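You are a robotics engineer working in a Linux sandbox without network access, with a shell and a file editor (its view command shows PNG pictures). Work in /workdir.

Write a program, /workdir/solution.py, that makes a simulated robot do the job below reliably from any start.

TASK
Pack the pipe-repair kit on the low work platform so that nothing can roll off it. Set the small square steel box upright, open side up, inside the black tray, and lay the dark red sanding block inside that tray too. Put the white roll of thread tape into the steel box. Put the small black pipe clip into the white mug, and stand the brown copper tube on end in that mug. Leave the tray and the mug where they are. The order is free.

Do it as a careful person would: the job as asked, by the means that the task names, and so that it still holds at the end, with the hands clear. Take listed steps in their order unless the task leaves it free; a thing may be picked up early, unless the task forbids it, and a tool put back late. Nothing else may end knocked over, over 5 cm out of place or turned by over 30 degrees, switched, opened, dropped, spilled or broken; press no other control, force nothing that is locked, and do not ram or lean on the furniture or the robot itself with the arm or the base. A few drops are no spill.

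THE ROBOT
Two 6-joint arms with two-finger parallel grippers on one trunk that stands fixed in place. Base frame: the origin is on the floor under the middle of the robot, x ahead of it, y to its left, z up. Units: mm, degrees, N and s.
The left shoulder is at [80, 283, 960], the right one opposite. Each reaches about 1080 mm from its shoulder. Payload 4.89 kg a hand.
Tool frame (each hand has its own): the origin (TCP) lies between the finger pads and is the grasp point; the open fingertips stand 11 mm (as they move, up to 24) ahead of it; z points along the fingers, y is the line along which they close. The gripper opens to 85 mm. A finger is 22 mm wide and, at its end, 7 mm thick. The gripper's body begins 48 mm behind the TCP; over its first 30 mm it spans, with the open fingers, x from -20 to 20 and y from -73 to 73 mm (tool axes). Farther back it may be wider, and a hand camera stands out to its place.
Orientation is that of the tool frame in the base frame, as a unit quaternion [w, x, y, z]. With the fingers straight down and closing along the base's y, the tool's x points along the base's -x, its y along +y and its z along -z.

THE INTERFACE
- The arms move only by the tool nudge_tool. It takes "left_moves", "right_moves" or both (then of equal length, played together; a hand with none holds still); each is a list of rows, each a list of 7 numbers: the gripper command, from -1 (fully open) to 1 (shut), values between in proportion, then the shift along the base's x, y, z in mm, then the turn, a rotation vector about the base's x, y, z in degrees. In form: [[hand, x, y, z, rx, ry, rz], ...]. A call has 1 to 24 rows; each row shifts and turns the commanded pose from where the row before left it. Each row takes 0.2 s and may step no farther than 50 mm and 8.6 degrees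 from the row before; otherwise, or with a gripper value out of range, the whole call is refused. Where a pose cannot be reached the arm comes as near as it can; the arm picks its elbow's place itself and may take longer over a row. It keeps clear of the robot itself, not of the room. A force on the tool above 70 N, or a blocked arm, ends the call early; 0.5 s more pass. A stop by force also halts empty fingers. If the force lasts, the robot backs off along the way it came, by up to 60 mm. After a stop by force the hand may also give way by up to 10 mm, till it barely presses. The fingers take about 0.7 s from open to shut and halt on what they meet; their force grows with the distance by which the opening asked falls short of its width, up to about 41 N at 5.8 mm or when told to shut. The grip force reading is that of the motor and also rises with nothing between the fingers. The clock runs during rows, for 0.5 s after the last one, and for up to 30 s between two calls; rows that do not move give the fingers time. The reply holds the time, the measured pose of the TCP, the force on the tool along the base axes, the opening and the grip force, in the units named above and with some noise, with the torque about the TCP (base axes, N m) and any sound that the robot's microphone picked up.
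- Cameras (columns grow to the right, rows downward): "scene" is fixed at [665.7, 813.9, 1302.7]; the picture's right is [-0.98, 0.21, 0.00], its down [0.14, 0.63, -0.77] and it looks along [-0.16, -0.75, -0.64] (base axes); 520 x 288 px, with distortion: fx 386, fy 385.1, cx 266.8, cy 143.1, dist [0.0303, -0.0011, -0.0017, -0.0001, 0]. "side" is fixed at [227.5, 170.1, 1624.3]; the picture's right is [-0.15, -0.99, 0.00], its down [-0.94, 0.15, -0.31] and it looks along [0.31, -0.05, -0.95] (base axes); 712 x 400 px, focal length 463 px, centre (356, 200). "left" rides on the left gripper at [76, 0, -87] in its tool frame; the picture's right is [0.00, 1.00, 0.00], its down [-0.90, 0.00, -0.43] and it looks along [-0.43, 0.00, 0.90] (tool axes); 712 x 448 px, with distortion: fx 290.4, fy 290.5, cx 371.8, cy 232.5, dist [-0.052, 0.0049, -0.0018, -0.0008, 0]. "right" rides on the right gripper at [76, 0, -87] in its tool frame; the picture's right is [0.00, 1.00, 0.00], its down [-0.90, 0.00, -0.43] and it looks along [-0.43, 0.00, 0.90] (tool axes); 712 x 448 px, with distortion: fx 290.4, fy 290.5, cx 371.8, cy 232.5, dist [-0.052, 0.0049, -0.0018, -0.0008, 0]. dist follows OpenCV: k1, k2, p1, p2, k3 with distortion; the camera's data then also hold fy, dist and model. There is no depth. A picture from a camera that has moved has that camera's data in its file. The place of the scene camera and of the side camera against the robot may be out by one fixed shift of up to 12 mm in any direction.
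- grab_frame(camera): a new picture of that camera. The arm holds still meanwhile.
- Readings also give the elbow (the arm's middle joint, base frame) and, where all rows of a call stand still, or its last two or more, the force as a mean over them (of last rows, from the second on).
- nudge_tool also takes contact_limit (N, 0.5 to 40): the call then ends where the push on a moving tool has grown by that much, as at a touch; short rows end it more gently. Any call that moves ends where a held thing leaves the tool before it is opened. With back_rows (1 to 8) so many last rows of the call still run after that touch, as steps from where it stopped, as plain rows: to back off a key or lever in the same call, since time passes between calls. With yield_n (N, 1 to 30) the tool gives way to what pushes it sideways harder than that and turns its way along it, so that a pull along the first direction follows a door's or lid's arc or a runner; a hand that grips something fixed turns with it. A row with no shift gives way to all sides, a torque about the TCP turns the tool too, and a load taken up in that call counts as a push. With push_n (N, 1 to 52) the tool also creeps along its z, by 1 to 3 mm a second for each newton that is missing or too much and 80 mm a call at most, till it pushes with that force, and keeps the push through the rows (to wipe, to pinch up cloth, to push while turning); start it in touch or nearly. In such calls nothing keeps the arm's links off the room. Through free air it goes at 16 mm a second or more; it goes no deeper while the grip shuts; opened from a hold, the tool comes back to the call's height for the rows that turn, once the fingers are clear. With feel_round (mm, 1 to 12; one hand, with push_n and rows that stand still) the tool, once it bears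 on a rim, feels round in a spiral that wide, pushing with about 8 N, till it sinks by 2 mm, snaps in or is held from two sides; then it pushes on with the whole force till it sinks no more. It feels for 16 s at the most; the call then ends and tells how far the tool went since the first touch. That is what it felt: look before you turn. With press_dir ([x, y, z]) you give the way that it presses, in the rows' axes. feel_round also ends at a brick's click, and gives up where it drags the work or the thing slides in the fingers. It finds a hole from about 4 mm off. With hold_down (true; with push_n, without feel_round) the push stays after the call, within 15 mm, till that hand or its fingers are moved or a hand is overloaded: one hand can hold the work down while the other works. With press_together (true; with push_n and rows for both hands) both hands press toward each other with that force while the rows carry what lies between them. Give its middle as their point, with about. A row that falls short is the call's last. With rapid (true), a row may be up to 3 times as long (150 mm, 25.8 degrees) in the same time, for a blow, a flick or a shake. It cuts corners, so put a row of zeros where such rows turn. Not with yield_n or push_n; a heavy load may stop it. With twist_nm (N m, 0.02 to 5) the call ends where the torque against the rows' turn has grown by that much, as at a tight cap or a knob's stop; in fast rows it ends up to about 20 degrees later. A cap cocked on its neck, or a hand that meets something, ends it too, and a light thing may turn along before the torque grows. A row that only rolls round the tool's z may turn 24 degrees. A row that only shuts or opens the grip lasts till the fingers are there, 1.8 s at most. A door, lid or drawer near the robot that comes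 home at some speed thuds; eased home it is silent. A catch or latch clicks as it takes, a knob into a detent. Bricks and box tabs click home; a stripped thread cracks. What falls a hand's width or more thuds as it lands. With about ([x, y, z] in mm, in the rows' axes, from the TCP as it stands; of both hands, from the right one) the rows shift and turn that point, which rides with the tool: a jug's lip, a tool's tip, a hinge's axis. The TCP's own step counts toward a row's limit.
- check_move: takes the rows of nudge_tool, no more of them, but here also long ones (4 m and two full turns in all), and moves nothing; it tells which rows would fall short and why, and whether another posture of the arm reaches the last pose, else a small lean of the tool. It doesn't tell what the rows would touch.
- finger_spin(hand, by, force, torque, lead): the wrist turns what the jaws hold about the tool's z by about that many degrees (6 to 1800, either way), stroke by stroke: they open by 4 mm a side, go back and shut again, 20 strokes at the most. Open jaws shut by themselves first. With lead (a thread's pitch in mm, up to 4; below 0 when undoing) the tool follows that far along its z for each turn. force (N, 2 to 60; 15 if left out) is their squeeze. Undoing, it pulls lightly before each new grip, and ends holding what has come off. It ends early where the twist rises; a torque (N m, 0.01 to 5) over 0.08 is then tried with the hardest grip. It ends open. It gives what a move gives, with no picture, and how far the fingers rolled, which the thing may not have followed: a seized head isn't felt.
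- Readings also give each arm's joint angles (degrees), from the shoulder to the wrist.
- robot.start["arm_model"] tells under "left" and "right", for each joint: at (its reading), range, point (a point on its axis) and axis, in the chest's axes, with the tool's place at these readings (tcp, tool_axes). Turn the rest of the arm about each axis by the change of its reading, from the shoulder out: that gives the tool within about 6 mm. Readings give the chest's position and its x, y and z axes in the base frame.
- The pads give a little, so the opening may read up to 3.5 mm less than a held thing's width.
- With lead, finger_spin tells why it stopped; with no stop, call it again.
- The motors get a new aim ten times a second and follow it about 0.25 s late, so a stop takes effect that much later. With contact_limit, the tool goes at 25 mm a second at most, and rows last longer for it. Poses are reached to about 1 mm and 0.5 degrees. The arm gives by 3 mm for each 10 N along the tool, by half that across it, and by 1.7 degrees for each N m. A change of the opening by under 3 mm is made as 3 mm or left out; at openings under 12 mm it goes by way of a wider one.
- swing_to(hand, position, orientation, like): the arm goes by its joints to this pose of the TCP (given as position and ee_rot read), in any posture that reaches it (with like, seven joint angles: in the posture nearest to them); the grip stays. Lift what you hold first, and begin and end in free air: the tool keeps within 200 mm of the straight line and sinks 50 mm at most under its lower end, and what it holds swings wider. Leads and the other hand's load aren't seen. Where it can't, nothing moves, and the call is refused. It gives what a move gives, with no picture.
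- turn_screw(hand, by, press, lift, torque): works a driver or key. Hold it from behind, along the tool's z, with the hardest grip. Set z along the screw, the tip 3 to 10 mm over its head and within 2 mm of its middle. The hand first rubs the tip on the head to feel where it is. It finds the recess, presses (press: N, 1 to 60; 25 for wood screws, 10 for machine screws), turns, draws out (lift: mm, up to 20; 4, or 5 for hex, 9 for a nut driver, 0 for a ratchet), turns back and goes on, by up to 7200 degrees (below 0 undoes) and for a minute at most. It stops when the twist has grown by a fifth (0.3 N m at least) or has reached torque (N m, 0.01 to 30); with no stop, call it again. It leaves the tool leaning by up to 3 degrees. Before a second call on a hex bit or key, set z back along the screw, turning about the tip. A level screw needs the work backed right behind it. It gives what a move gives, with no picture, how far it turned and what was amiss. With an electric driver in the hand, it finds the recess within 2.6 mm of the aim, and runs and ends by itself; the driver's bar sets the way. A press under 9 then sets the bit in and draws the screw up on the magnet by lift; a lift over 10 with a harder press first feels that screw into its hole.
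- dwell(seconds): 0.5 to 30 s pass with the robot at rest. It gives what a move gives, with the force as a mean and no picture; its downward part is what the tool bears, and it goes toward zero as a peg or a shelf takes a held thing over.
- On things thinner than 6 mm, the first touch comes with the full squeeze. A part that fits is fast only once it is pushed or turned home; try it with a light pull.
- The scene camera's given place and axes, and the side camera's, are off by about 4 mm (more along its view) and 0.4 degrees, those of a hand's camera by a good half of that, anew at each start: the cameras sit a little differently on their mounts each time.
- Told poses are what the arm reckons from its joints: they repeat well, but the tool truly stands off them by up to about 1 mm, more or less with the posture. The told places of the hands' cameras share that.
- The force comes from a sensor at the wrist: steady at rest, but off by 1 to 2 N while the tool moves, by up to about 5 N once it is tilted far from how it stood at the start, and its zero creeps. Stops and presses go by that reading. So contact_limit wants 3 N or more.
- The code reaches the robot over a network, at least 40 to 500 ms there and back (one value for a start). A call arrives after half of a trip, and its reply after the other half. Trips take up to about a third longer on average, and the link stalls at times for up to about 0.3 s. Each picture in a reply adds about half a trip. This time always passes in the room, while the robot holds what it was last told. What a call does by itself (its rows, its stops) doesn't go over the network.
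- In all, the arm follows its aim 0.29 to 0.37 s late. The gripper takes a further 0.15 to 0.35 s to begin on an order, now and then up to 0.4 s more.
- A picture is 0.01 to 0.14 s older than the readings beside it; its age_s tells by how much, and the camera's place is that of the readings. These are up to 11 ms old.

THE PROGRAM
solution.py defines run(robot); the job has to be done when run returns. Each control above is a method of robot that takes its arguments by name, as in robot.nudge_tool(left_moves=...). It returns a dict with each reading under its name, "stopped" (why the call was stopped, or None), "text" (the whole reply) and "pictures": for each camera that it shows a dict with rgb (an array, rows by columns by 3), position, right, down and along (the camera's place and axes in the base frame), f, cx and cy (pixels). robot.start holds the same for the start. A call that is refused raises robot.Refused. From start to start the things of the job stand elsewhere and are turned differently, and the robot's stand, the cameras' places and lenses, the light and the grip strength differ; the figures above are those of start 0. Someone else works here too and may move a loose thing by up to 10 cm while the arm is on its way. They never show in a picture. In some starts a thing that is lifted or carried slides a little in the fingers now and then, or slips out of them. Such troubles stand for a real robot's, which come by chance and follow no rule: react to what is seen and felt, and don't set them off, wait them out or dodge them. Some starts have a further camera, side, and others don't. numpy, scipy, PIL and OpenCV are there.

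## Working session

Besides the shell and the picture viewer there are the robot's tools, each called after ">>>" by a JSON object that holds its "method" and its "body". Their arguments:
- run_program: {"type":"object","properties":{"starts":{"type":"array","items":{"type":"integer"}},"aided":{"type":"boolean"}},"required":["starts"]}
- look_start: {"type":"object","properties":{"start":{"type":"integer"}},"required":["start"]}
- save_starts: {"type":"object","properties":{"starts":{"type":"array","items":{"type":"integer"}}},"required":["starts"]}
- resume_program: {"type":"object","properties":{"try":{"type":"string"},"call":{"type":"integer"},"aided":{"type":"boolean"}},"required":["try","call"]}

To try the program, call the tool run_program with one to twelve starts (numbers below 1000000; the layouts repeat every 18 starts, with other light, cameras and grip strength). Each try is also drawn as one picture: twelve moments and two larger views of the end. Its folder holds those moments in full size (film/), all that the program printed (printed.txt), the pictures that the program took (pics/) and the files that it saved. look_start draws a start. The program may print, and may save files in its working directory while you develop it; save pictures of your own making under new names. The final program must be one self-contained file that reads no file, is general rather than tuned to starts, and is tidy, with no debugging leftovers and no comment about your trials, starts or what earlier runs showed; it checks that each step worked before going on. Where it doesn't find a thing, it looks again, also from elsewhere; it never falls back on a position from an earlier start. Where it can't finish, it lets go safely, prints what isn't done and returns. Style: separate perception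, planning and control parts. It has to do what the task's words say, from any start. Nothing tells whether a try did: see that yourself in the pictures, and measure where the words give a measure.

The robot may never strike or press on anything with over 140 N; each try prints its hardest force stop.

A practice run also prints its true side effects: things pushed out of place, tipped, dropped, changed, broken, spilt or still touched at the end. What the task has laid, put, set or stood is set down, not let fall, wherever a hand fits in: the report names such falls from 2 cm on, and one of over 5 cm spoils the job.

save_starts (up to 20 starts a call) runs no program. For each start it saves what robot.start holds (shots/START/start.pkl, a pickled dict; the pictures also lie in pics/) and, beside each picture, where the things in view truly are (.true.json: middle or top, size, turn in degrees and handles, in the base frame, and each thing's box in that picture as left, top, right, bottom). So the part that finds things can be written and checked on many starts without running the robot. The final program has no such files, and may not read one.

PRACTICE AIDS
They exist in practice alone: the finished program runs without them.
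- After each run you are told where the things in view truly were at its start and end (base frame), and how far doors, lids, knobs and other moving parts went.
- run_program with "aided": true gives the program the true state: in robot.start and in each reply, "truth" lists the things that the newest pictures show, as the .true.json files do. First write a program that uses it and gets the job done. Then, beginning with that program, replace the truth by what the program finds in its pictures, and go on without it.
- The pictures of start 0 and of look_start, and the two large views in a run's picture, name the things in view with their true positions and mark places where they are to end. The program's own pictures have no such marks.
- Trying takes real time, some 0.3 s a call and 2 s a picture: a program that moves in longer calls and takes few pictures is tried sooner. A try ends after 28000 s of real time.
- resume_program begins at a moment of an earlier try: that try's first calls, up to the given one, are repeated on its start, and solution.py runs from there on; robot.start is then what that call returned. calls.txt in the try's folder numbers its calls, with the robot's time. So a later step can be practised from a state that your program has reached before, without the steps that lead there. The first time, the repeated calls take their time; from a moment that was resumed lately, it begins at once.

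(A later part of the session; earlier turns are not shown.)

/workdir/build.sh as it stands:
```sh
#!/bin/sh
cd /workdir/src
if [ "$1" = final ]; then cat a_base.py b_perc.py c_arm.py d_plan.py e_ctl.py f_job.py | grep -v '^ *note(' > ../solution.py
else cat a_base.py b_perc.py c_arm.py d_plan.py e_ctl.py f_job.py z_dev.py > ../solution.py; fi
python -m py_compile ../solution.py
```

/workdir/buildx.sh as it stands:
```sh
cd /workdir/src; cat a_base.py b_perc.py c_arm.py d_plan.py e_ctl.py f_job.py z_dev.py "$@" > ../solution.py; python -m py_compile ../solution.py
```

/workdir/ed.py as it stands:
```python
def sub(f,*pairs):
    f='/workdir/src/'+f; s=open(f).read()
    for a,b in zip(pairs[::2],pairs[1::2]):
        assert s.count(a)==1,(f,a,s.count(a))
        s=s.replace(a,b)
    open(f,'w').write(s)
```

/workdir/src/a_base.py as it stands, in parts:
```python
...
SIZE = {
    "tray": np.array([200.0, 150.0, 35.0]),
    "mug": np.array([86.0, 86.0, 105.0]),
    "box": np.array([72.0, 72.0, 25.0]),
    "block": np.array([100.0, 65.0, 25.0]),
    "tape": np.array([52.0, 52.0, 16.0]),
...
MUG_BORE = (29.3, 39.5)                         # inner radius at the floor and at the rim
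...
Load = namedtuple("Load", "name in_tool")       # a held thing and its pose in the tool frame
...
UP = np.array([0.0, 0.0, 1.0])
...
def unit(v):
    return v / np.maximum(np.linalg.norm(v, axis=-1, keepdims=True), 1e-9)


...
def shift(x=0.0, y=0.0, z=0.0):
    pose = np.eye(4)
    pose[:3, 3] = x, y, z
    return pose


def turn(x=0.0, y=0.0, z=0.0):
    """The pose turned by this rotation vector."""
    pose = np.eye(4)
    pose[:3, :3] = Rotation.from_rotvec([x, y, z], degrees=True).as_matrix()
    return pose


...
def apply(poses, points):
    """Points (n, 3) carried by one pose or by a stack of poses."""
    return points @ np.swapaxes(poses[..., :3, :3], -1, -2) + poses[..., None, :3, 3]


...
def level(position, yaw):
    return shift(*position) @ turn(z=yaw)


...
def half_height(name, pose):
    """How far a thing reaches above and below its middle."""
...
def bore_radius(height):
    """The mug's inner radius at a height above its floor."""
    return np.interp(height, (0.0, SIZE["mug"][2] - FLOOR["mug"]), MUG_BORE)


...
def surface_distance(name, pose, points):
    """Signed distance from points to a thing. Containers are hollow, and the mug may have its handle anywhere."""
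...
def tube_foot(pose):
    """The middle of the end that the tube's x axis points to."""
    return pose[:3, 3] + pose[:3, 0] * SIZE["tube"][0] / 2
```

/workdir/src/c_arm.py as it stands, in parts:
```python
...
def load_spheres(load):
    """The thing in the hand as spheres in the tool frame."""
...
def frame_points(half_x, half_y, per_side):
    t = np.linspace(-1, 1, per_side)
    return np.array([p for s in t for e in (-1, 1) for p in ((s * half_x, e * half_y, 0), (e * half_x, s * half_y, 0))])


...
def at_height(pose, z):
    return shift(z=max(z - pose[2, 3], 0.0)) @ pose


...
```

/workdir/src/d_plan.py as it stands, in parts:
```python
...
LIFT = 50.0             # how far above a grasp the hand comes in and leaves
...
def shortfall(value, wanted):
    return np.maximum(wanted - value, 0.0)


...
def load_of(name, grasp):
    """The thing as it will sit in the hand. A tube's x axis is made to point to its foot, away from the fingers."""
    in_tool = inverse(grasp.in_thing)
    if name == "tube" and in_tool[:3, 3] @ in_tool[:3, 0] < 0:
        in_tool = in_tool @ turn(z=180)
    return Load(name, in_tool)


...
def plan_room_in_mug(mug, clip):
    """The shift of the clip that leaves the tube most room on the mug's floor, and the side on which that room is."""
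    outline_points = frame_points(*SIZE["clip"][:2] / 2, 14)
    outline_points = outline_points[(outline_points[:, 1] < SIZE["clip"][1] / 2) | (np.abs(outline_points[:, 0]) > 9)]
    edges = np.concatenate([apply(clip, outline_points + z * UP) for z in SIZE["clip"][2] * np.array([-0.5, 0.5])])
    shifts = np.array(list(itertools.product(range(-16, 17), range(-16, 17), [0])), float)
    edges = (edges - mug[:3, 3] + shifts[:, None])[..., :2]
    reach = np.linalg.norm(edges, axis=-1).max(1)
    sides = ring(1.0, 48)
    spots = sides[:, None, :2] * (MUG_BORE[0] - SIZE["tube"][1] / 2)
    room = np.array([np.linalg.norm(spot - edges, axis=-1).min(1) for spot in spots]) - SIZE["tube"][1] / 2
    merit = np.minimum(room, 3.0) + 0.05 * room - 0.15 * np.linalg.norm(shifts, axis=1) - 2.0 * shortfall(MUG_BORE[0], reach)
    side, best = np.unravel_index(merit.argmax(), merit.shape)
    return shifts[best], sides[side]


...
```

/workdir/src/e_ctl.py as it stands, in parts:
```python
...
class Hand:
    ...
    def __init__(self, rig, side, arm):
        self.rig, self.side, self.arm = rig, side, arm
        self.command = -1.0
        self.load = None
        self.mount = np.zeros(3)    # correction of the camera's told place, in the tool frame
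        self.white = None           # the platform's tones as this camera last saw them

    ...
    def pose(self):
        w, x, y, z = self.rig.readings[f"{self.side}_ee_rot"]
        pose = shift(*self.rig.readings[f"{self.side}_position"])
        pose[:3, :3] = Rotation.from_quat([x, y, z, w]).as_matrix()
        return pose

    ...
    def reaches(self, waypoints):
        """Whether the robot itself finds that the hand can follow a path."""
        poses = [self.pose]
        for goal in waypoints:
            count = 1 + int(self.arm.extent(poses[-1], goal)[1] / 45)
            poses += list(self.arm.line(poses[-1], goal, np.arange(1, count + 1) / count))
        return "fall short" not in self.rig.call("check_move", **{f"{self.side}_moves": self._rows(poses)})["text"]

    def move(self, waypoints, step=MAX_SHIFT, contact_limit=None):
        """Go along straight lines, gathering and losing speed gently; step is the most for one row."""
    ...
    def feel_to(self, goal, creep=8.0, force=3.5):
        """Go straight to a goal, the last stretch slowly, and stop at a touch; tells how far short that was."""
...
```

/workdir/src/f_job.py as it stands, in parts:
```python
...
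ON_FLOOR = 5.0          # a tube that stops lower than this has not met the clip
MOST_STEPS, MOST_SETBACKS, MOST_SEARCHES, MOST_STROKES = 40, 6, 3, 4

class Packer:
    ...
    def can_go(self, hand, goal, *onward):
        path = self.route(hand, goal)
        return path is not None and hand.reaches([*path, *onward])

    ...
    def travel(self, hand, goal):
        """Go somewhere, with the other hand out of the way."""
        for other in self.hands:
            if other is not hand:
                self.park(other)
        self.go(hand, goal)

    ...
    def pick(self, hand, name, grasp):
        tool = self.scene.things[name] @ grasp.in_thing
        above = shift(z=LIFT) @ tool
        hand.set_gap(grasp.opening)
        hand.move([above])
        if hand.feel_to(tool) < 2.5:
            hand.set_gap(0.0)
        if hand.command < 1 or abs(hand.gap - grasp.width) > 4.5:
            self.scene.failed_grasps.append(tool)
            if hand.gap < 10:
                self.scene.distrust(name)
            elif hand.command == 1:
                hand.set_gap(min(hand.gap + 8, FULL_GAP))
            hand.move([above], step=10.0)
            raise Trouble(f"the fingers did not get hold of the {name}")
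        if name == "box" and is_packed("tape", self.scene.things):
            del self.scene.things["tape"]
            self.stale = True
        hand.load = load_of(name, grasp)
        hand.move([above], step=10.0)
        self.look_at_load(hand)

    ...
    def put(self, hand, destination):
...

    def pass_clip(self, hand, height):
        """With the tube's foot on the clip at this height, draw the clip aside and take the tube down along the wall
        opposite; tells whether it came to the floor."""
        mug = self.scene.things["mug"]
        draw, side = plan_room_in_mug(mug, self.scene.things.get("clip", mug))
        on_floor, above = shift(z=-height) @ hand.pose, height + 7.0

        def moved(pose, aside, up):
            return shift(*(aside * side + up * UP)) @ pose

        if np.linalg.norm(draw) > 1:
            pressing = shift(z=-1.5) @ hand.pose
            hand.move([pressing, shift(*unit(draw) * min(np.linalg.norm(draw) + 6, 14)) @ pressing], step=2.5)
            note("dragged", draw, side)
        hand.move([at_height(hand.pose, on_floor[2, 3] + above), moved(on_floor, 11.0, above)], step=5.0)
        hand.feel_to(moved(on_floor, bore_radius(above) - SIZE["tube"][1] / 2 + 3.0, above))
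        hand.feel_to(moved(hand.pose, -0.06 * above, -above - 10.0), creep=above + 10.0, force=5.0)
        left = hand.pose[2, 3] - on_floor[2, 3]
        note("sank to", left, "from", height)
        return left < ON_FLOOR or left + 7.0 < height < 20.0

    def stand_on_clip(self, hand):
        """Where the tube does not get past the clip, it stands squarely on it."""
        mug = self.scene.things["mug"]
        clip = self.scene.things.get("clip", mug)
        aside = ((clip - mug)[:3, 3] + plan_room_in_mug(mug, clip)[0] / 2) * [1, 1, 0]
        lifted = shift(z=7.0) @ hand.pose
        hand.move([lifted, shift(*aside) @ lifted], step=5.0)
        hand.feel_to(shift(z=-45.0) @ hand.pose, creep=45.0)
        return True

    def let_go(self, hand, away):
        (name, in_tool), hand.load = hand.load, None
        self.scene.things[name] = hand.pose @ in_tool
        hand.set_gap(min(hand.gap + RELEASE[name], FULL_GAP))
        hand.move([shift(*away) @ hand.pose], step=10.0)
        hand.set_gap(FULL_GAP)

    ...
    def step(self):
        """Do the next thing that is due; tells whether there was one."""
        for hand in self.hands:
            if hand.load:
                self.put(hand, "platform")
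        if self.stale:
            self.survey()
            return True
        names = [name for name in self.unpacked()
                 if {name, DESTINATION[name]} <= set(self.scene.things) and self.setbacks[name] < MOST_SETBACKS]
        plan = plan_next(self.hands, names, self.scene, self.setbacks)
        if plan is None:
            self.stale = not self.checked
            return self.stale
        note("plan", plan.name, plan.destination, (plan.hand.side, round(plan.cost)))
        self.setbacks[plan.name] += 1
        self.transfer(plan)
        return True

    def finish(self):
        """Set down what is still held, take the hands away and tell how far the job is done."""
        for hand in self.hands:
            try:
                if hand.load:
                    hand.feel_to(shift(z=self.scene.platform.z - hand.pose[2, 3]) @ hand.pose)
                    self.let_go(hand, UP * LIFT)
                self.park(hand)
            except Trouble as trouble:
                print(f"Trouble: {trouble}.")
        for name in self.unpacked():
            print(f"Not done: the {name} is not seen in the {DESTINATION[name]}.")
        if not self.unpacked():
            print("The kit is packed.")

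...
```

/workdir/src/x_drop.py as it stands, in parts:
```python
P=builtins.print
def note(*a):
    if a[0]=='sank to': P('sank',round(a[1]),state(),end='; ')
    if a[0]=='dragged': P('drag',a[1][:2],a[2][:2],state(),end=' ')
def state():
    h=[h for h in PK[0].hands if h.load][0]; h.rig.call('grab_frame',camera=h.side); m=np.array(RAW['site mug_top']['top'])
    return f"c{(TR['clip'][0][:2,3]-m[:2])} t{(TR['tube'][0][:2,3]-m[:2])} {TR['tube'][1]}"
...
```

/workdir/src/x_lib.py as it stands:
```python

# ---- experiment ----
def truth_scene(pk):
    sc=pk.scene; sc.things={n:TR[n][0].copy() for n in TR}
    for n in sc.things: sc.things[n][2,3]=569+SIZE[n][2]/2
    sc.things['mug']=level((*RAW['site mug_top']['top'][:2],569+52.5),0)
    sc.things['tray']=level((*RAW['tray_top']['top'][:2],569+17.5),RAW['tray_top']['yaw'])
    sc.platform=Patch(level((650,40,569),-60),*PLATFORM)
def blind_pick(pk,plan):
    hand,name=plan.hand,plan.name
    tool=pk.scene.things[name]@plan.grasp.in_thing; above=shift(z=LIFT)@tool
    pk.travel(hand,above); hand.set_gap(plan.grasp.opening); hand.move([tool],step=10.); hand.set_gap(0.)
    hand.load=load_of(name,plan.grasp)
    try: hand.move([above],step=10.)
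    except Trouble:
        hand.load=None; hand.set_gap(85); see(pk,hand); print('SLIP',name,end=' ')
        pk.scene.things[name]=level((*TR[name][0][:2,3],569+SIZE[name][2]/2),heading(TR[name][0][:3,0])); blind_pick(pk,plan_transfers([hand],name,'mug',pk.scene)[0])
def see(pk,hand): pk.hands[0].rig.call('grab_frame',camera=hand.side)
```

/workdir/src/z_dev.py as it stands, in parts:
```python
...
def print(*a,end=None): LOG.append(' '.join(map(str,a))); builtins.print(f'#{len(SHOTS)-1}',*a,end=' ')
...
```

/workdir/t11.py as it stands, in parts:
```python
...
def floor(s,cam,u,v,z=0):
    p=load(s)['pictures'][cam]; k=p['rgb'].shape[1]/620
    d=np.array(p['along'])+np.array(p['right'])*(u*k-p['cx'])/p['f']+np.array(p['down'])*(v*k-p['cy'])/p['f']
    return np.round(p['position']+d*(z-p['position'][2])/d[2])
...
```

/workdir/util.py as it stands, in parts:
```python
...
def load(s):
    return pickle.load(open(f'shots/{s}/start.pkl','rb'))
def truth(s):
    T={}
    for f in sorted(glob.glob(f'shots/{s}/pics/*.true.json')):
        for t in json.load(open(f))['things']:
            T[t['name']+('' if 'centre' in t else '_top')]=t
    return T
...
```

```bash
cd /workdir && cp -r src src_v2 && python - <<'E'
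from ed import sub
sub('d_plan.py','''    outline_points = frame_points(*SIZE["clip"][:2] / 2, 14)
    outline_points = outline_points[(outline_points[:, 1] < SIZE["clip"][1] / 2) | (np.abs(outline_points[:, 0]) > 9)]
''','''    outline_points = frame_points(*SIZE["clip"][:2] / 2, 14)
''',
'''    merit = np.minimum(room, 3.0) + 0.05 * room - 0.15 * np.linalg.norm(shifts, axis=1) - 2.0 * shortfall(MUG_BORE[0], reach)
''','''    merit = np.minimum(room, 3.0) + 0.05 * room - 0.25 * np.linalg.norm(shifts, axis=1) - 2.0 * shortfall(MUG_BORE[0], reach)
''')
s=open('src/f_job.py').read()
i=s.index('    def pass_clip'); j=s.index('    def stand_on_clip')
s=s[:i]+'''    def pass_clip(self, hand, height):
        """With the tube's foot on the clip at this height, push the clip aside with the slanted foot and take the tube
        down along the wall opposite; tells whether it came to the floor."""
        mug = self.scene.things["mug"]
        clip = self.scene.things.get("clip", mug)
        push, side = plan_room_in_mug(mug, clip)
        on_floor, above = shift(z=-height) @ hand.pose, height + 7.0
        foot = tube_foot(on_floor @ hand.load.in_tool)

        def moved(aside, up, lean=0.0):
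            return shift(*foot + aside * side + up * UP) @ turn(*lean * np.cross(UP, side)) @ shift(*-foot) @ on_floor

        if np.linalg.norm(push) > 1:
            lean = TUBE_LEAN if hand.reaches([moved(9.0, above, TUBE_LEAN), moved(-9.0, 0.0, TUBE_LEAN)]) else 0.0
            hand.move([moved(0.0, above), moved(9.0, above, lean)], step=8.0)
            hand.feel_to(moved(9.0, height - 6.0, lean), creep=13.0)
            pressing = shift(z=-0.5) @ hand.pose
            hand.move([pressing, shift(*push + 5.0 * unit(push)) @ pressing], step=2.5)
            note("dragged", push, side, lean)
        hand.move([at_height(hand.pose, on_floor[2, 3] + above), moved(11.0, above)], step=8.0)
        hand.feel_to(moved(bore_radius(above) - SIZE["tube"][1] / 2 + 3.0, above))
        hand.feel_to(shift(*-0.06 * above * side - (above + 10.0) * UP) @ hand.pose, creep=above + 10.0, force=5.0)
        left = hand.pose[2, 3] - on_floor[2, 3]
        note("sank to", left, "from", height)
        return left < max(ON_FLOOR, height - 2 * half_height("clip", clip) + 5.0)

'''+s[j:]
s=s.replace('''MOST_STEPS, MOST_SETBACKS''','''TUBE_LEAN = 8.0         # that makes a wedge of its foot
MOST_STEPS, MOST_SETBACKS''',1)
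open('src/f_job.py','w').write(s)
sub('f_job.py','''        hand.load = load_of(name, grasp)
''','''        hand.load, hand.taken_at = load_of(name, grasp), tool
''','''    def let_go(self, hand, away):''','''    def put_back(self, hand):
        """Set the held thing down where it was taken; if there is no way there, on whatever is under the hand."""
        above = shift(z=LIFT) @ hand.taken_at
        if self.can_go(hand, above):
            self.travel(hand, above)
        hand.feel_to(shift(z=self.scene.platform.z - hand.pose[2, 3]) @ hand.pose)
        self.let_go(hand, UP * LIFT)

    def let_go(self, hand, away):''','''                self.put(hand, "platform")
''','''                self.put_back(hand)
''','''                    hand.feel_to(shift(z=self.scene.platform.z - hand.pose[2, 3]) @ hand.pose)
                    self.let_go(hand, UP * LIFT)
''','''                    self.put_back(hand)
''')
sub('e_ctl.py','''        self.load = None
        self.mount''','''        self.load = None
        self.taken_at = None        # the tool's pose where the load was picked up
        self.mount''')
sub('x_drop.py',"P('drag',a[1][:2],a[2][:2],state(),end=' ')","P('drag',a[1][:2],a[2][:2],a[3],state(),end=' ')")
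E
cat t24.py; python t24.py; ./buildx.sh x_lib.py x_drop.py
```

```text
from pdev import *
for p,yaw in (((-3,9),-111),((-7,7),128),((4.5,4.5),-96),((6,7.5),-88),((0,0),0),((0,-11),0),((0,-8),0),((3,-8),10),((0,9),0)):
    t=time.time(); print(p,yaw,plan_room_in_mug(np.eye(4),level((*p,0),yaw)),round(time.time()-t,2))
for p,yaw in (((1,-16),176),((0,6),168),((0,0),0),((8,0),0)):
    print(p,yaw,plan_room_in_mug(np.eye(4),level((*p,0),yaw)@ON_EDGE))
(-3, 9) -111 (array([-8., -4.,  0.]), array([ 0.92, -0.38,  0.  ])) 0.31
(-7, 7) 128 (array([-1.,  2.,  0.]), array([ 0.61, -0.79,  0.  ])) 0.31
(4.5, 4.5) -96 (array([ 8., -6.,  0.]), array([-0.99,  0.13,  0.  ])) 0.29
(6, 7.5) -88 (array([ 7., -7.,  0.]), array([-1.,  0.,  0.])) 0.28
(0, 0) 0 (array([  0., -13.,   0.]), array([0., 1., 0.])) 0.3
(0, -11) 0 (array([ 0., -2.,  0.]), array([0., 1., 0.])) 0.3
(0, -8) 0 (array([ 0., -5.,  0.]), array([0., 1., 0.])) 0.3
(3, -8) 10 (array([ 0., -4.,  0.]), array([-0.13,  0.99,  0.  ])) 0.3
(0, 9) 0 (array([0., 4., 0.]), array([-0., -1.,  0.])) 0.29
(1, -16) 176 (array([0., 0., 0.]), array([0.13, 0.99, 0.  ]))
(0, 6) 168 (array([0., 2., 0.]), array([-0.26, -0.97,  0.  ]))
(0, 0) 0 (array([ 0., -7.,  0.]), array([0., 1., 0.]))
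(8, 0) 0 (array([6., 0., 0.]), array([-1.,  0.,  0.]))
```

>>> {"method": "run_program", "body": {"starts": [4,6,8,12,10,14], "aided": true}}

```text
start 4: the program ran to its end; ended at 86 s after 39 calls; force stops 0; side effects: none; picture: runs/025_start4/film.png
truly, at the start (base frame, mm): steel back box middle [536.0, -46.0, 581.0], turned 136.0 degrees; tray top [619.0, 104.0, 573.0], turned 133.0 degrees; abrasive block middle [798.0, -70.0, 581.0], turned 57.0 degrees; thread tape roll middle [712.0, -13.0, 577.0], turned -64.0 degrees; steel back box top [536.0, -46.0, 572.0], turned 136.0 degrees; 20 mm black clip middle [819.0, -199.0, 575.0], turned -151.0 degrees; site mug top [484.0, 205.0, 575.0], turned 127.0 degrees; tarnished copper pipe middle [900.0, -198.0, 582.0], turned -44.0 degrees; patterned mug middle [473.0, 220.0, 622.0], turned 127.0 degrees; paperwork tray middle [619.0, 104.0, 586.0], turned 133.0 degrees
truly, at the end (base frame, mm): steel back box middle [536.0, -46.0, 582.0], turned 136.0 degrees; tray top [618.0, 104.0, 573.0], turned 133.0 degrees; abrasive block middle [797.0, -71.0, 581.0], turned 57.0 degrees; thread tape roll middle [711.0, -14.0, 577.0], turned -64.0 degrees; steel back box top [536.0, -46.0, 573.0], turned 136.0 degrees; 20 mm black clip middle [474.0, 208.0, 581.0], turned -102.0 degrees; site mug top [485.0, 205.0, 575.0], turned 127.0 degrees; tarnished copper pipe middle [501.0, 205.0, 695.0], turned -146.0 degrees; patterned mug middle [474.0, 220.0, 622.0], turned 127.0 degrees; paperwork tray middle [618.0, 104.0, 587.0], turned 133.0 degrees; hop-up platform middle [656.0, -15.0, 285.0], turned -60.0 degrees
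gap 28.1 held [ 8.5  0.  74. ] legs -179 tilt 0 -> landed [ 9.2 -1.9  6. ] legs -168 tilt 0
drag [-5. -3.] [ 1.  -0.1] 8.0 c[-12.   2.] t[ 20. -11.] 97 sank 0 c[-12.   3.] t[21. -4.] 93; err [ 2.1 -2.7  1. ] ->  [ 16.   0. 120.] clip [-11.   3.   6.] mug [1. 0. 0.]

start 6: the program ran to its end; ended at 80 s after 39 calls; force stops 0; side effects: none; picture: runs/025_start6/film.png
truly, at the start (base frame, mm): steel back box middle [535.0, -36.0, 581.0], turned 35.0 degrees; tray top [638.0, 178.0, 573.0], turned 39.0 degrees; abrasive block middle [715.0, 13.0, 581.0], turned -114.0 degrees; thread tape roll middle [659.0, -178.0, 577.0], turned -45.0 degrees; steel back box top [535.0, -36.0, 572.0], turned 35.0 degrees; 20 mm black clip middle [867.0, -125.0, 575.0], turned -169.0 degrees; site mug top [457.0, 264.0, 575.0], turned -169.0 degrees; tarnished copper pipe middle [763.0, -176.0, 582.0], turned -43.0 degrees; paperwork tray middle [638.0, 178.0, 586.0], turned 39.0 degrees
truly, at the end (base frame, mm): steel back box middle [535.0, -36.0, 582.0], turned 35.0 degrees; tray top [636.0, 177.0, 573.0], turned 38.0 degrees; abrasive block middle [714.0, 12.0, 582.0], turned -114.0 degrees; thread tape roll middle [658.0, -178.0, 578.0], turned -45.0 degrees; steel back box top [535.0, -36.0, 573.0], turned 35.0 degrees; 20 mm black clip middle [453.0, 268.0, 581.0], turned -128.0 degrees; site mug top [463.0, 260.0, 575.0], turned -169.0 degrees; tarnished copper pipe middle [474.0, 250.0, 695.0], turned 30.0 degrees; patterned mug middle [445.0, 257.0, 622.0], turned -169.0 degrees; paperwork tray middle [636.0, 177.0, 586.0], turned 38.0 degrees
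gap 28.1 held [ 7.2 -0.  81. ] legs 174 tilt 0 -> landed [9.4 0.3 6. ] legs 176 tilt 0
drag [-2.  3.] [ 0.8 -0.6] 8.0 c[-10.   9.] t[ 16. -10.] 91 sank 0 c[-10.   8.] t[ 11. -10.] 90; err [-0.3 -1.9 -0.3] ->  [ 11. -10. 120.] clip [-10.   8.   6.] mug [ 6. -4.  0.]

start 8: the program ran to its end; ended at 96 s after 47 calls; force stops 0; side effects: none; picture: runs/025_start8/film.png
truly, at the start (base frame, mm): steel back box middle [611.0, -117.0, 581.0], turned 137.0 degrees; tray top [625.0, 167.0, 573.0], turned 30.0 degrees; abrasive block middle [705.0, -44.0, 581.0], turned -132.0 degrees; thread tape roll middle [561.0, 10.0, 577.0], turned 149.0 degrees; steel back box top [611.0, -117.0, 572.0], turned 137.0 degrees; 20 mm black clip middle [747.0, -271.0, 575.0], turned -145.0 degrees; site mug top [515.0, 280.0, 575.0], turned 23.0 degrees; tarnished copper pipe middle [851.0, -196.0, 582.0], turned 89.0 degrees; patterned mug middle [533.0, 287.0, 621.0], turned 23.0 degrees; paperwork tray middle [625.0, 167.0, 586.0], turned 30.0 degrees
truly, at the end (base frame, mm): steel back box middle [611.0, -117.0, 582.0], turned 137.0 degrees; tray top [624.0, 166.0, 573.0], turned 30.0 degrees; abrasive block middle [705.0, -45.0, 582.0], turned -132.0 degrees; thread tape roll middle [561.0, 10.0, 577.0], turned 149.0 degrees; steel back box top [611.0, -117.0, 572.0], turned 137.0 degrees; 20 mm black clip middle [507.0, 282.0, 581.0], turned -109.0 degrees; site mug top [519.0, 277.0, 575.0], turned 24.0 degrees; tarnished copper pipe middle [534.0, 274.0, 695.0], turned -150.0 degrees; patterned mug middle [536.0, 285.0, 622.0], turned 24.0 degrees; paperwork tray middle [624.0, 166.0, 586.0], turned 30.0 degrees
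gap 28.1 held [ 9.5 -0.  75. ] legs 178 tilt 0 -> landed [ 9.5 -0.   6. ] legs 178 tilt 0
#-1 SLIP tube drag [-3.  1.] [ 0.9 -0.4] 8.0 c[-11.   5.] t[17. -5.] 86 sank 2 c[-12.   5.] t[15. -3.] 90; err [ 0.4  0.8 -0.9] ->  [ 15.  -3. 120.] clip [-12.   5.   6.] mug [ 4. -3.  0.]

start 12: the program ran to its end; ended at 84 s after 39 calls; force stops 0; side effects: none; picture: runs/025_start12/film.png
truly, at the start (base frame, mm): steel back box middle [630.0, -53.0, 581.0], turned -45.0 degrees; tray top [664.0, 172.0, 573.0], turned -45.0 degrees; abrasive block middle [773.0, 36.0, 581.0], turned -92.0 degrees; thread tape roll middle [694.0, -142.0, 577.0], turned -45.0 degrees; steel back box top [630.0, -53.0, 572.0], turned -45.0 degrees; 20 mm black clip middle [871.0, -141.0, 575.0], turned -107.0 degrees; site mug top [435.0, 278.0, 575.0], turned -132.0 degrees; tarnished copper pipe middle [813.0, -44.0, 582.0], turned 53.0 degrees; patterned mug middle [422.0, 264.0, 622.0], turned -132.0 degrees; paperwork tray middle [664.0, 172.0, 586.0], turned -45.0 degrees
truly, at the end (base frame, mm): steel back box middle [629.0, -54.0, 583.0], turned -45.0 degrees; tray top [663.0, 170.0, 574.0], turned -45.0 degrees; abrasive block middle [771.0, 33.0, 582.0], turned -92.0 degrees; thread tape roll middle [693.0, -144.0, 579.0], turned -45.0 degrees; steel back box top [629.0, -54.0, 574.0], turned -45.0 degrees; 20 mm black clip middle [443.0, 281.0, 583.0], turned -69.0 degrees; site mug top [431.0, 277.0, 577.0], turned -132.0 degrees; tarnished copper pipe middle [418.0, 271.0, 697.0], turned -150.0 degrees; patterned mug middle [419.0, 263.0, 624.0], turned -132.0 degrees; paperwork tray middle [663.0, 170.0, 587.0], turned -45.0 degrees
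gap 28.1 held [ 6.1  0.  81. ] legs 11 tilt 1 -> landed [5.8 4.1 6. ] legs 11 tilt 0
drag [ 7. -1.] [-0.9 -0.4] 8.0 c[12.  4.] t[-15. -12.] 95 sank 3 c[12.  5.] t[-15.  -7.] 90; err [-2.  -2.  -2.8] ->  [-13.  -6. 120.] clip [12.  4.  6.] mug [-4. -1.  2.]

start 10: the program ran to its end; ended at 80 s after 39 calls; force stops 0; side effects: none; picture: runs/025_start10/film.png
truly, at the start (base frame, mm): steel back box middle [634.0, -77.0, 581.0], turned 37.0 degrees; tray top [673.0, 203.0, 573.0], turned 29.0 degrees; abrasive block middle [747.0, -10.0, 581.0], turned 147.0 degrees; thread tape roll middle [875.0, -126.0, 577.0], turned 35.0 degrees; steel back box top [634.0, -77.0, 572.0], turned 37.0 degrees; 20 mm black clip middle [830.0, -73.0, 575.0], turned -155.0 degrees; site mug top [530.0, 301.0, 575.0], turned 52.0 degrees; tarnished copper pipe middle [800.0, -184.0, 582.0], turned -45.0 degrees; patterned mug middle [541.0, 316.0, 621.0], turned 52.0 degrees; paperwork tray middle [673.0, 203.0, 586.0], turned 29.0 degrees
truly, at the end (base frame, mm): steel back box middle [634.0, -77.0, 582.0], turned 37.0 degrees; tray top [672.0, 203.0, 573.0], turned 29.0 degrees; abrasive block middle [747.0, -11.0, 581.0], turned 147.0 degrees; thread tape roll middle [874.0, -127.0, 577.0], turned 35.0 degrees; steel back box top [634.0, -77.0, 572.0], turned 37.0 degrees; 20 mm black clip middle [519.0, 303.0, 581.0], turned -103.0 degrees; site mug top [530.0, 300.0, 575.0], turned 53.0 degrees; tarnished copper pipe middle [546.0, 299.0, 695.0], turned -149.0 degrees; patterned mug middle [542.0, 315.0, 622.0], turned 53.0 degrees; paperwork tray middle [672.0, 203.0, 586.0], turned 29.0 degrees; hop-up platform middle [656.0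, 56.0, 285.0], turned -60.0 degrees
gap 28.1 held [ 7.1  0.  82. ] legs -176 tilt 1 -> landed [4.2 5.7 6. ] legs -150 tilt 0
drag [-5.  4.] [ 1.  -0.3] 8.0 c[-12.   3.] t[15.  2.] 96 sank -1 c[-11.   3.] t[16. -1.] 90; err [-1.7  0.6  0.6] ->  [ 16.  -1. 120.] clip [-11.   3.   6.] mug [ 0. -1.  0.]

start 14: the program ran to its end; ended at 88 s after 39 calls; force stops 0; side effects: none; picture: runs/025_start14/film.png
truly, at the start (base frame, mm): steel back box middle [552.0, -22.0, 581.0], turned -162.0 degrees; tray top [668.0, 95.0, 573.0], turned 48.0 degrees; abrasive block middle [700.0, -65.0, 581.0], turned -136.0 degrees; thread tape roll middle [901.0, -256.0, 577.0], turned 24.0 degrees; steel back box top [552.0, -22.0, 572.0], turned -162.0 degrees; 20 mm black clip middle [827.0, -231.0, 575.0], turned 89.0 degrees; site mug top [407.0, 206.0, 575.0], turned -43.0 degrees; tarnished copper pipe middle [795.0, -275.0, 582.0], turned -43.0 degrees; paperwork tray middle [668.0, 95.0, 586.0], turned 48.0 degrees; patterned mug middle [421.0, 194.0, 622.0], turned -43.0 degrees
truly, at the end (base frame, mm): steel back box middle [552.0, -22.0, 582.0], turned -162.0 degrees; tray top [667.0, 94.0, 573.0], turned 48.0 degrees; abrasive block middle [700.0, -65.0, 582.0], turned -136.0 degrees; thread tape roll middle [900.0, -257.0, 577.0], turned 24.0 degrees; steel back box top [552.0, -22.0, 573.0], turned -162.0 degrees; 20 mm black clip middle [414.0, 212.0, 582.0], turned 123.0 degrees; site mug top [403.0, 204.0, 576.0], turned -40.0 degrees; tarnished copper pipe middle [393.0, 194.0, 696.0], turned -152.0 degrees; patterned mug middle [418.0, 193.0, 622.0], turned -40.0 degrees; paperwork tray middle [667.0, 94.0, 586.0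], turned 48.0 degrees
gap 28.0 held [ 6.4 -0.  79. ] legs -179 tilt 1 -> landed [ 9.1 -4.7  6. ] legs 174 tilt 0
drag [1. 5.] [-0.9 -0.5] 8.0 c[11.  7.] t[-24.  -3.] 85 sank 1 c[10.  8.] t[-15.  -8.] 88; err [-2.5  0.1  0.1] ->  [-10. -10. 120.] clip [11.  8.  6.] mug [-4. -2.  1.]
```

```bash
cd /workdir && ./build.sh && grep -l plan_next t*.py; for f in $(grep -l plan_next t*.py); do echo "## $f"; cat $f; done | head -80; ls shots | tr '\n' ' '
```

```text
0 1 10 11 12 13 14 15 16 17 2 3 4 5 6 7 8 9 
```

>>> {"method": "run_program", "body": {"starts": [142,130,114,115,117,119]}}

```text
start 142: the program ran to its end; ended at 363 s after 242 calls; force stops 0; side effects: none; picture: runs/026_start142/film.png
truly, at the start (base frame, mm): steel back box middle [627.0, -12.0, 581.0], turned 137.0 degrees; tray top [551.0, 185.0, 573.0], turned -132.0 degrees; abrasive block middle [699.0, 127.0, 581.0], turned -43.0 degrees; thread tape roll middle [849.0, -47.0, 577.0], turned 40.0 degrees; steel back box top [627.0, -12.0, 572.0], turned 137.0 degrees; 20 mm black clip middle [756.0, 26.0, 575.0], turned 143.0 degrees; site mug top [482.0, 353.0, 575.0], turned 25.0 degrees; tarnished copper pipe middle [759.0, -121.0, 582.0], turned -33.0 degrees; patterned mug middle [498.0, 361.0, 621.0], turned 25.0 degrees; paperwork tray middle [551.0, 185.0, 586.0], turned -132.0 degrees
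truly, at the end (base frame, mm): steel back box middle [584.0, 220.0, 586.0], turned 138.0 degrees; tray top [550.0, 184.0, 574.0], turned -132.0 degrees; abrasive block middle [529.0, 160.0, 586.0], turned -42.0 degrees; thread tape roll middle [587.0, 225.0, 585.0], turned 64.0 degrees; steel back box top [584.0, 220.0, 576.0], turned 138.0 degrees; 20 mm black clip middle [482.0, 363.0, 581.0], turned 172.0 degrees; site mug top [480.0, 351.0, 575.0], turned 25.0 degrees; tarnished copper pipe middle [478.0, 336.0, 696.0], turned -150.0 degrees

#5 box tray l 6: #11 Trouble: the box slipped out of the fingers. 
#17 block tray l 4: h -1; 
#26 clip mug r 28: cim 0.41 [3. 3.] ; 
#35 box tray r 4: h 6; h 1; 
#45 tape box r 4: 
#55 tube mug r 14: cim 0.49 [4.5 7.5] ; h 14; sank to 2; #69 The kit is packed.

start 130: the program ran to its end; ended at 325 s after 198 calls; force stops 0; side effects: none; picture: runs/026_start130/film.png
truly, at the start (base frame, mm): steel back box middle [536.0, -47.0, 581.0], turned 136.0 degrees; tray top [619.0, 104.0, 573.0], turned 133.0 degrees; abrasive block middle [798.0, -70.0, 581.0], turned 57.0 degrees; thread tape roll middle [712.0, -13.0, 577.0], turned -64.0 degrees; steel back box top [536.0, -47.0, 572.0], turned 136.0 degrees; 20 mm black clip middle [819.0, -200.0, 575.0], turned -151.0 degrees; site mug top [484.0, 205.0, 575.0], turned 127.0 degrees; tarnished copper pipe middle [900.0, -199.0, 582.0], turned -44.0 degrees; patterned mug middle [473.0, 220.0, 622.0], turned 127.0 degrees; paperwork tray middle [619.0, 104.0, 586.0], turned 133.0 degrees
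truly, at the end (base frame, mm): steel back box middle [651.0, 67.0, 586.0], turned 133.0 degrees; tray top [618.0, 103.0, 573.0], turned 133.0 degrees; abrasive block middle [600.0, 137.0, 586.0], turned 44.0 degrees; thread tape roll middle [651.0, 61.0, 585.0], turned -62.0 degrees; steel back box top [651.0, 67.0, 576.0], turned 133.0 degrees; 20 mm black clip middle [483.0, 214.0, 581.0], turned -172.0 degrees; site mug top [485.0, 202.0, 575.0], turned 127.0 degrees; tarnished copper pipe middle [492.0, 188.0, 695.0], turned -149.0 degrees

#5 box tray l 2: h -1; 
#14 tape box l 1: 
#24 clip mug r 30: cim 0.54 [1.5 6. ] ; 
#33 block tray r 24: h 0; 
#42 tube mug r 13: cim 0.45 [3.  4.5] ; h 10; sank to -2; #56 The kit is packed.

start 114: the program ran to its end; ended at 333 s after 207 calls; force stops 0; side effects: none; picture: runs/026_start114/film.png
truly, at the start (base frame, mm): steel back box middle [535.0, -36.0, 581.0], turned 35.0 degrees; tray top [638.0, 178.0, 573.0], turned 39.0 degrees; abrasive block middle [715.0, 13.0, 581.0], turned -114.0 degrees; thread tape roll middle [659.0, -178.0, 577.0], turned -45.0 degrees; steel back box top [535.0, -36.0, 572.0], turned 35.0 degrees; 20 mm black clip middle [867.0, -125.0, 575.0], turned -169.0 degrees; site mug top [457.0, 264.0, 575.0], turned -169.0 degrees; tarnished copper pipe middle [763.0, -176.0, 582.0], turned -43.0 degrees; patterned mug middle [439.0, 261.0, 622.0], turned -169.0 degrees; paperwork tray middle [638.0, 178.0, 586.0], turned 39.0 degrees
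truly, at the end (base frame, mm): steel back box middle [593.0, 143.0, 587.0], turned 39.0 degrees; tray top [633.0, 174.0, 574.0], turned 38.0 degrees; abrasive block middle [664.0, 198.0, 586.0], turned -52.0 degrees; thread tape roll middle [593.0, 142.0, 587.0], turned -23.0 degrees; steel back box top [593.0, 143.0, 578.0], turned 39.0 degrees; 20 mm black clip middle [454.0, 270.0, 584.0], turned -127.0 degrees; site mug top [463.0, 262.0, 578.0], turned -169.0 degrees; tarnished copper pipe middle [476.0, 252.0, 698.0], turned 30.0 degrees

#5 box tray r 3: h -1; 
#19 tape box r 4: 
#29 block tray r 8: h -2; 
#38 clip mug r 30: cim 0.41 [-9.  6.] ; 
#47 tube mug r 12: cim 0.44 [-9.   4.5] ; h 12; sank to 0; #61 The kit is packed.

start 115: the program ran to its end; ended at 364 s after 228 calls; force stops 0; side effects: none; picture: runs/026_start115/film.png
truly, at the start (base frame, mm): steel back box middle [794.0, -81.0, 581.0], turned 130.0 degrees; tray top [636.0, 123.0, 573.0], turned -133.0 degrees; abrasive block middle [757.0, 54.0, 581.0], turned -159.0 degrees; thread tape roll middle [871.0, -141.0, 577.0], turned -125.0 degrees; steel back box top [794.0, -81.0, 572.0], turned 130.0 degrees; 20 mm black clip middle [669.0, -137.0, 575.0], turned -163.0 degrees; site mug top [523.0, 277.0, 575.0], turned 153.0 degrees; tarnished copper pipe middle [800.0, -184.0, 582.0], turned -45.0 degrees; patterned mug middle [507.0, 286.0, 622.0], turned 153.0 degrees; paperwork tray middle [636.0, 123.0, 586.0], turned -133.0 degrees
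truly, at the end (base frame, mm): steel back box middle [602.0, 85.0, 587.0], turned 137.0 degrees; tray top [635.0, 122.0, 574.0], turned -133.0 degrees; abrasive block middle [661.0, 150.0, 586.0], turned 137.0 degrees; thread tape roll middle [595.0, 88.0, 586.0], turned -109.0 degrees; steel back box top [602.0, 85.0, 577.0], turned 137.0 degrees; 20 mm black clip middle [528.0, 287.0, 582.0], turned -110.0 degrees; site mug top [524.0, 275.0, 576.0], turned 152.0 degrees; tarnished copper pipe middle [519.0, 262.0, 696.0], turned -150.0 degrees

#5 box tray r 4: h 1; 
#14 tape box r 4: #19 Trouble: the fingers did not get hold of the tape. 
#25 clip mug r 29: cim 0.56 [0.  7.5] ; 
#34 block tray r 11: h -1; 
#43 tape box r 3: 
#53 tube mug r 13: cim 0.54 [1.5 6. ] ; h 12; sank to 0; #67 The kit is packed.

start 117: the program ran to its end; ended at 449 s after 214 calls; force stops 0; side effects: none; picture: runs/026_start117/film.png
truly, at the start (base frame, mm): steel back box middle [665.0, -17.0, 581.0], turned -45.0 degrees; tray top [643.0, 178.0, 573.0], turned -45.0 degrees; abrasive block middle [814.0, 59.0, 581.0], turned -128.0 degrees; thread tape roll middle [774.0, -70.0, 577.0], turned -100.0 degrees; steel back box top [665.0, -17.0, 572.0], turned -45.0 degrees; 20 mm black clip middle [880.0, -28.0, 575.0], turned 52.0 degrees; site mug top [486.0, 337.0, 575.0], turned -131.0 degrees; tarnished copper pipe middle [905.0, -136.0, 582.0], turned 38.0 degrees; patterned mug middle [474.0, 323.0, 622.0], turned -131.0 degrees; paperwork tray middle [643.0, 178.0, 586.0], turned -45.0 degrees
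truly, at the end (base frame, mm): steel back box middle [677.0, 140.0, 586.0], turned -45.0 degrees; tray top [642.0, 177.0, 574.0], turned -45.0 degrees; abrasive block middle [617.0, 207.0, 586.0], turned -135.0 degrees; thread tape roll middle [676.0, 137.0, 586.0], turned -82.0 degrees; steel back box top [677.0, 140.0, 577.0], turned -45.0 degrees; 20 mm black clip middle [496.0, 341.0, 582.0], turned 108.0 degrees; site mug top [484.0, 337.0, 576.0], turned -131.0 degrees; tarnished copper pipe middle [470.0, 334.0, 696.0], turned -150.0 degrees

#5 box tray l 3: h -2; 
#14 tape box l 3: 
#24 clip mug r 30: cim 0.48 [4.5 0. ] ; 
#33 block tray l 8: h 0; 
#47 tube mug r 17: cim 0.64 [ 4.5 -1.5] ; h 10; sank to -1; #61 The kit is packed.

start 119: the program ran to its end; ended at 421 s after 232 calls; force stops 0; side effects: none; picture: runs/026_start119/film.png
truly, at the start (base frame, mm): steel back box middle [637.0, -1.0, 581.0], turned -45.0 degrees; tray top [710.0, 212.0, 573.0], turned -114.0 degrees; abrasive block middle [812.0, 57.0, 581.0], turned 178.0 degrees; thread tape roll middle [711.0, -47.0, 577.0], turned -124.0 degrees; steel back box top [637.0, -1.0, 572.0], turned -45.0 degrees; 20 mm black clip middle [953.0, -148.0, 575.0], turned -18.0 degrees; site mug top [529.0, 321.0, 575.0], turned 26.0 degrees; tarnished copper pipe middle [883.0, -64.0, 582.0], turned 32.0 degrees; patterned mug middle [546.0, 329.0, 622.0], turned 26.0 degrees; paperwork tray middle [710.0, 212.0, 586.0], turned -114.0 degrees
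truly, at the end (base frame, mm): steel back box middle [690.0, 165.0, 586.0], turned -24.0 degrees; tray top [709.0, 211.0, 573.0], turned -114.0 degrees; abrasive block middle [722.0, 242.0, 586.0], turned 156.0 degrees; thread tape roll middle [692.0, 163.0, 585.0], turned -119.0 degrees; steel back box top [690.0, 165.0, 576.0], turned -24.0 degrees; 20 mm black clip middle [529.0, 313.0, 582.0], turned 19.0 degrees; site mug top [525.0, 324.0, 576.0], turned 23.0 degrees; tarnished copper pipe middle [520.0, 338.0, 696.0], turned -149.0 degrees

#5 block tray l 5: h -2; 
#14 box tray r 3: h 2; 
#23 tape box r 2: 
#33 clip mug r 45: cim 0.57 [ 3.  -1.5] ; 
#42 tube mug r 19: cim 0.59 [ 3.  -1.5] ; #47 Trouble: the tube slipped out of the fingers. 
#53 tube mug r 19: cim 0.57 [ 3.  -1.5] ; slid [0.57, 0.6, 0.6, 0.56] 7; h 15; sank to 3; #67 The kit is packed.
```

```bash
cd /workdir && grep -n "short box\|STOP\|box" runs/026_start142/log.txt | sed -n 22,50p | cut -c1-200; cat > t30.py <<'E'
from pdev import *
NAMES={'steel back box':'box','abrasive block':'block','thread tape roll':'tape','20 mm black clip':'clip','tarnished copper pipe':'tube'}
LAY=[]
for s in range(18):
    T=truth(s); W={}
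    for k,n in NAMES.items(): W[n]=level((*T[k]['centre'][:2],569+SIZE[n][2]/2),T[k]['yaw'])
    W['mug']=level((*T['site mug_top']['top'][:2],569+52.5),0); W['tray']=level((*T['tray_top']['top'][:2],569+17.5),T['tray_top']['yaw'])
    st=load(s); LAY.append((W,T.get('hop-up platform'),{k:v for k,v in st.items() if k!='pictures'}))
    def gap(a,b): 
        sp=load_spheres(Load(a,np.eye(4))); return (surface_distance(b,W[b],apply(W[a],sp[:,:3]))-sp[:,3]).min()
    g=sorted((round(float(gap(a,b))),a,b) for a in NAMES.values() for b in W if a!=b)
    print(s,T.get('hop-up platform',{}).get('centre'),T.get('hop-up platform',{}).get('yaw'),g[:3],W['mug'][:2,3],W['tray'][:2,3])
pickle.dump(LAY,open('layouts.pkl','wb'))
E
python t30.py
```

```text
87:  [202s #41] fit measure_load box 1v s0.44 f0.61 seen0.78 at [619.8  35.4 629.4] moved [0.1 0.9 3.7] tilt 1 
88:  [202s #41] fit measure_load box 1v s0.28 f0.61 seen0.79 at [620.2  35.9 628.4] moved [0.5 1.4 7.8] tilt 1 
89:  [202s #41] fit measure_load box 1v s0.18 f0.40 seen0.82 at [618.9  32.5 612.7] moved [-0.8 -2.  -2.9] tilt 0 
90:  [202s #41] load box [0.54, 0.44, 0.28, 0.18] slid 1.71
91:  [204s #42] fit measure_load box 1v s0.61 f0.60 seen0.76 at [582.5 221.7 636.3] moved [-0.6 -0.6  1. ] tilt 0 
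92:  [204s #42] fit measure_load box 1v s0.52 f0.61 seen0.77 at [583.1 222.1 635.4] moved [ 0.  -0.2  5.1] tilt 1 
93:  [204s #42] fit measure_load box 1v s0.30 f0.64 seen0.80 at [584.9 224.3 627.2] moved [1.8 2.  2. ] tilt 1 
94:  [204s #42] fit measure_load box 1v s0.23 f0.44 seen0.86 at [581.6 220.9 614.7] moved [-1.5 -1.4 -5.6] tilt 1 
95:  [204s #42] load box [0.61, 0.52, 0.3, 0.23] slid 1.43
97:  [209s #42] STOP stopped in row 3 (right hand): the force on the tool changed by as much as was asked; the commanded pose now lies on the row's line, as far along as the tool go [[0.3, -0.1, -0.4]
98:  [209s #42] short box 6.43
99:  [212s #43] fit measure_load box 1v s0.65 f0.63 seen0.78 at [582.5 222.1 630.7] moved [-0.3 -0.2 -5.2] tilt 0 
100:  [212s #43] fit measure_load box 1v s0.72 f0.62 seen0.79 at [582.6 222.2 630.3] moved [-0.2 -0.1 -0.6] tilt 0 
101:  [212s #43] fit measure_load box 1v s0.68 f0.64 seen0.79 at [583.  222.6 629.6] moved [0.2 0.3 3.8] tilt 1 
102:  [212s #43] fit measure_load box 1v s0.54 f0.65 seen0.79 at [583.4 223.1 628.7] moved [0.6 0.8 7.9] tilt 1 
103:  [212s #43] load box [0.65, 0.72, 0.68, 0.54] slid 5.73
105:  [217s #43] STOP stopped in row 7 (right hand): the force on the tool changed by as much as was asked; the commanded pose now lies on the row's line, as far along as the tool go [[0.4, 0.2, -0.4]
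106:  [217s #43] short box 1.25
107:  [225s #45] fit find box 2v s0.62 f0.82 seen1.00 at [585.7 222.5 584.4] moved [ 1.1 -0.1 -1. ] tilt 0 
108:  [225s #45] look box 1.52
109:  [225s #45] packed box True
110:  [225s #45] plan tape box ('right', 4)
111:  [229s #47] fit find box 2v s0.62 f0.76 seen1.00 at [583.6 221.3 588.4] moved [-1.  -0.2  3. ] tilt 0 
112:  [229s #47] look box 1.47
122:  [251s #52] fit track box 1v s0.56 f0.67 seen0.52 at [582.6 221.5 588.4] moved [-1.   0.3 -0. ] tilt 0 
126:  [252s #53] fit track box 2v s0.55 f0.68 seen0.52 at [582.8 221.5 588.8] moved [ 0.2 -0.   0.4] tilt 0 
149:  [306s #62] STOP stopped in row 24 (right hand): the force on the tool changed by as much as was asked; the commanded pose now lies on the row's line, as far along as the tool g [[0.6, -0.4, 0.3]
151:  [310s #62] STOP stopped in row 8 (right hand): the force on the tool changed by as much as was asked; the commanded pose now lies on the row's line, as far along as the tool go [[0.6, -0.6, 0.2]
153:  [320s #62] STOP stopped in row 15 (right hand): the force on the tool changed by as much as was asked; the commanded pose now lies on the row's line, as far along as the tool g [[0.9, -0.5, 0.4]
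0 None None [(18, 'block', 'clip'), (18, 'clip', 'block'), (26, 'box', 'tape')] [484. 327.] [600. 209.]
1 None None [(22, 'clip', 'tube'), (23, 'tube', 'clip'), (31, 'tape', 'tube')] [491. 299.] [679. 204.]
2 None None [(20, 'block', 'tray'), (22, 'box', 'tray'), (43, 'clip', 'tape')] [451. 245.] [607. 143.]
3 None None [(6, 'tape', 'tube'), (6, 'tube', 'tape'), (18, 'tube', 'block')] [468. 307.] [651. 201.]
4 None None [(5, 'block', 'tube'), (5, 'tube', 'block'), (23, 'tape', 'tray')] [484. 205.] [619. 104.]
5 None None [(25, 'box', 'tape'), (25, 'tape', 'box'), (31, 'block', 'clip')] [545. 361.] [626. 153.]
6 None None [(33, 'tape', 'tube'), (33, 'tube', 'tape'), (50, 'block', 'tray')] [457. 264.] [638. 178.]
7 None None [(9, 'block', 'tray'), (16, 'tube', 'box'), (18, 'box', 'tube')] [523. 277.] [636. 123.]
8 None None [(20, 'tape', 'tray'), (31, 'block', 'box'), (31, 'box', 'block')] [515. 280.] [625. 167.]
9 None None [(22, 'box', 'tray'), (52, 'block', 'tape'), (52, 'tape', 'block')] [486. 337.] [643. 179.]
10 None None [(28, 'clip', 'tape'), (28, 'tape', 'clip'), (32, 'box', 'tube')] [530. 301.] [673. 203.]
11 None None [(23, 'block', 'tray'), (23, 'box', 'tape'), (23, 'tape', 'box')] [529. 321.] [710. 212.]
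12 None None [(11, 'tube', 'block'), (12, 'tape', 'tube'), (13, 'block', 'tube')] [435. 278.] [664. 172.]
13 None None [(14, 'box', 'tray'), (35, 'tape', 'tube'), (39, 'block', 'tray')] [585. 384.] [607. 143.]
14 None None [(15, 'box', 'tray'), (21, 'clip', 'tube'), (21, 'tube', 'clip')] [407. 206.] [668.  95.]
15 None None [(26, 'clip', 'tube'), (26, 'tube', 'clip'), (51, 'block', 'tray')] [427. 253.] [642. 203.]
16 None None [(16, 'box', 'tube'), (16, 'tube', 'box'), (23, 'block', 'tray')] [482. 353.] [551. 185.]
17 None None [(22, 'box', 'tray'), (23, 'block', 'box'), (23, 'box', 'block')] [442. 309.] [607. 143.]
```

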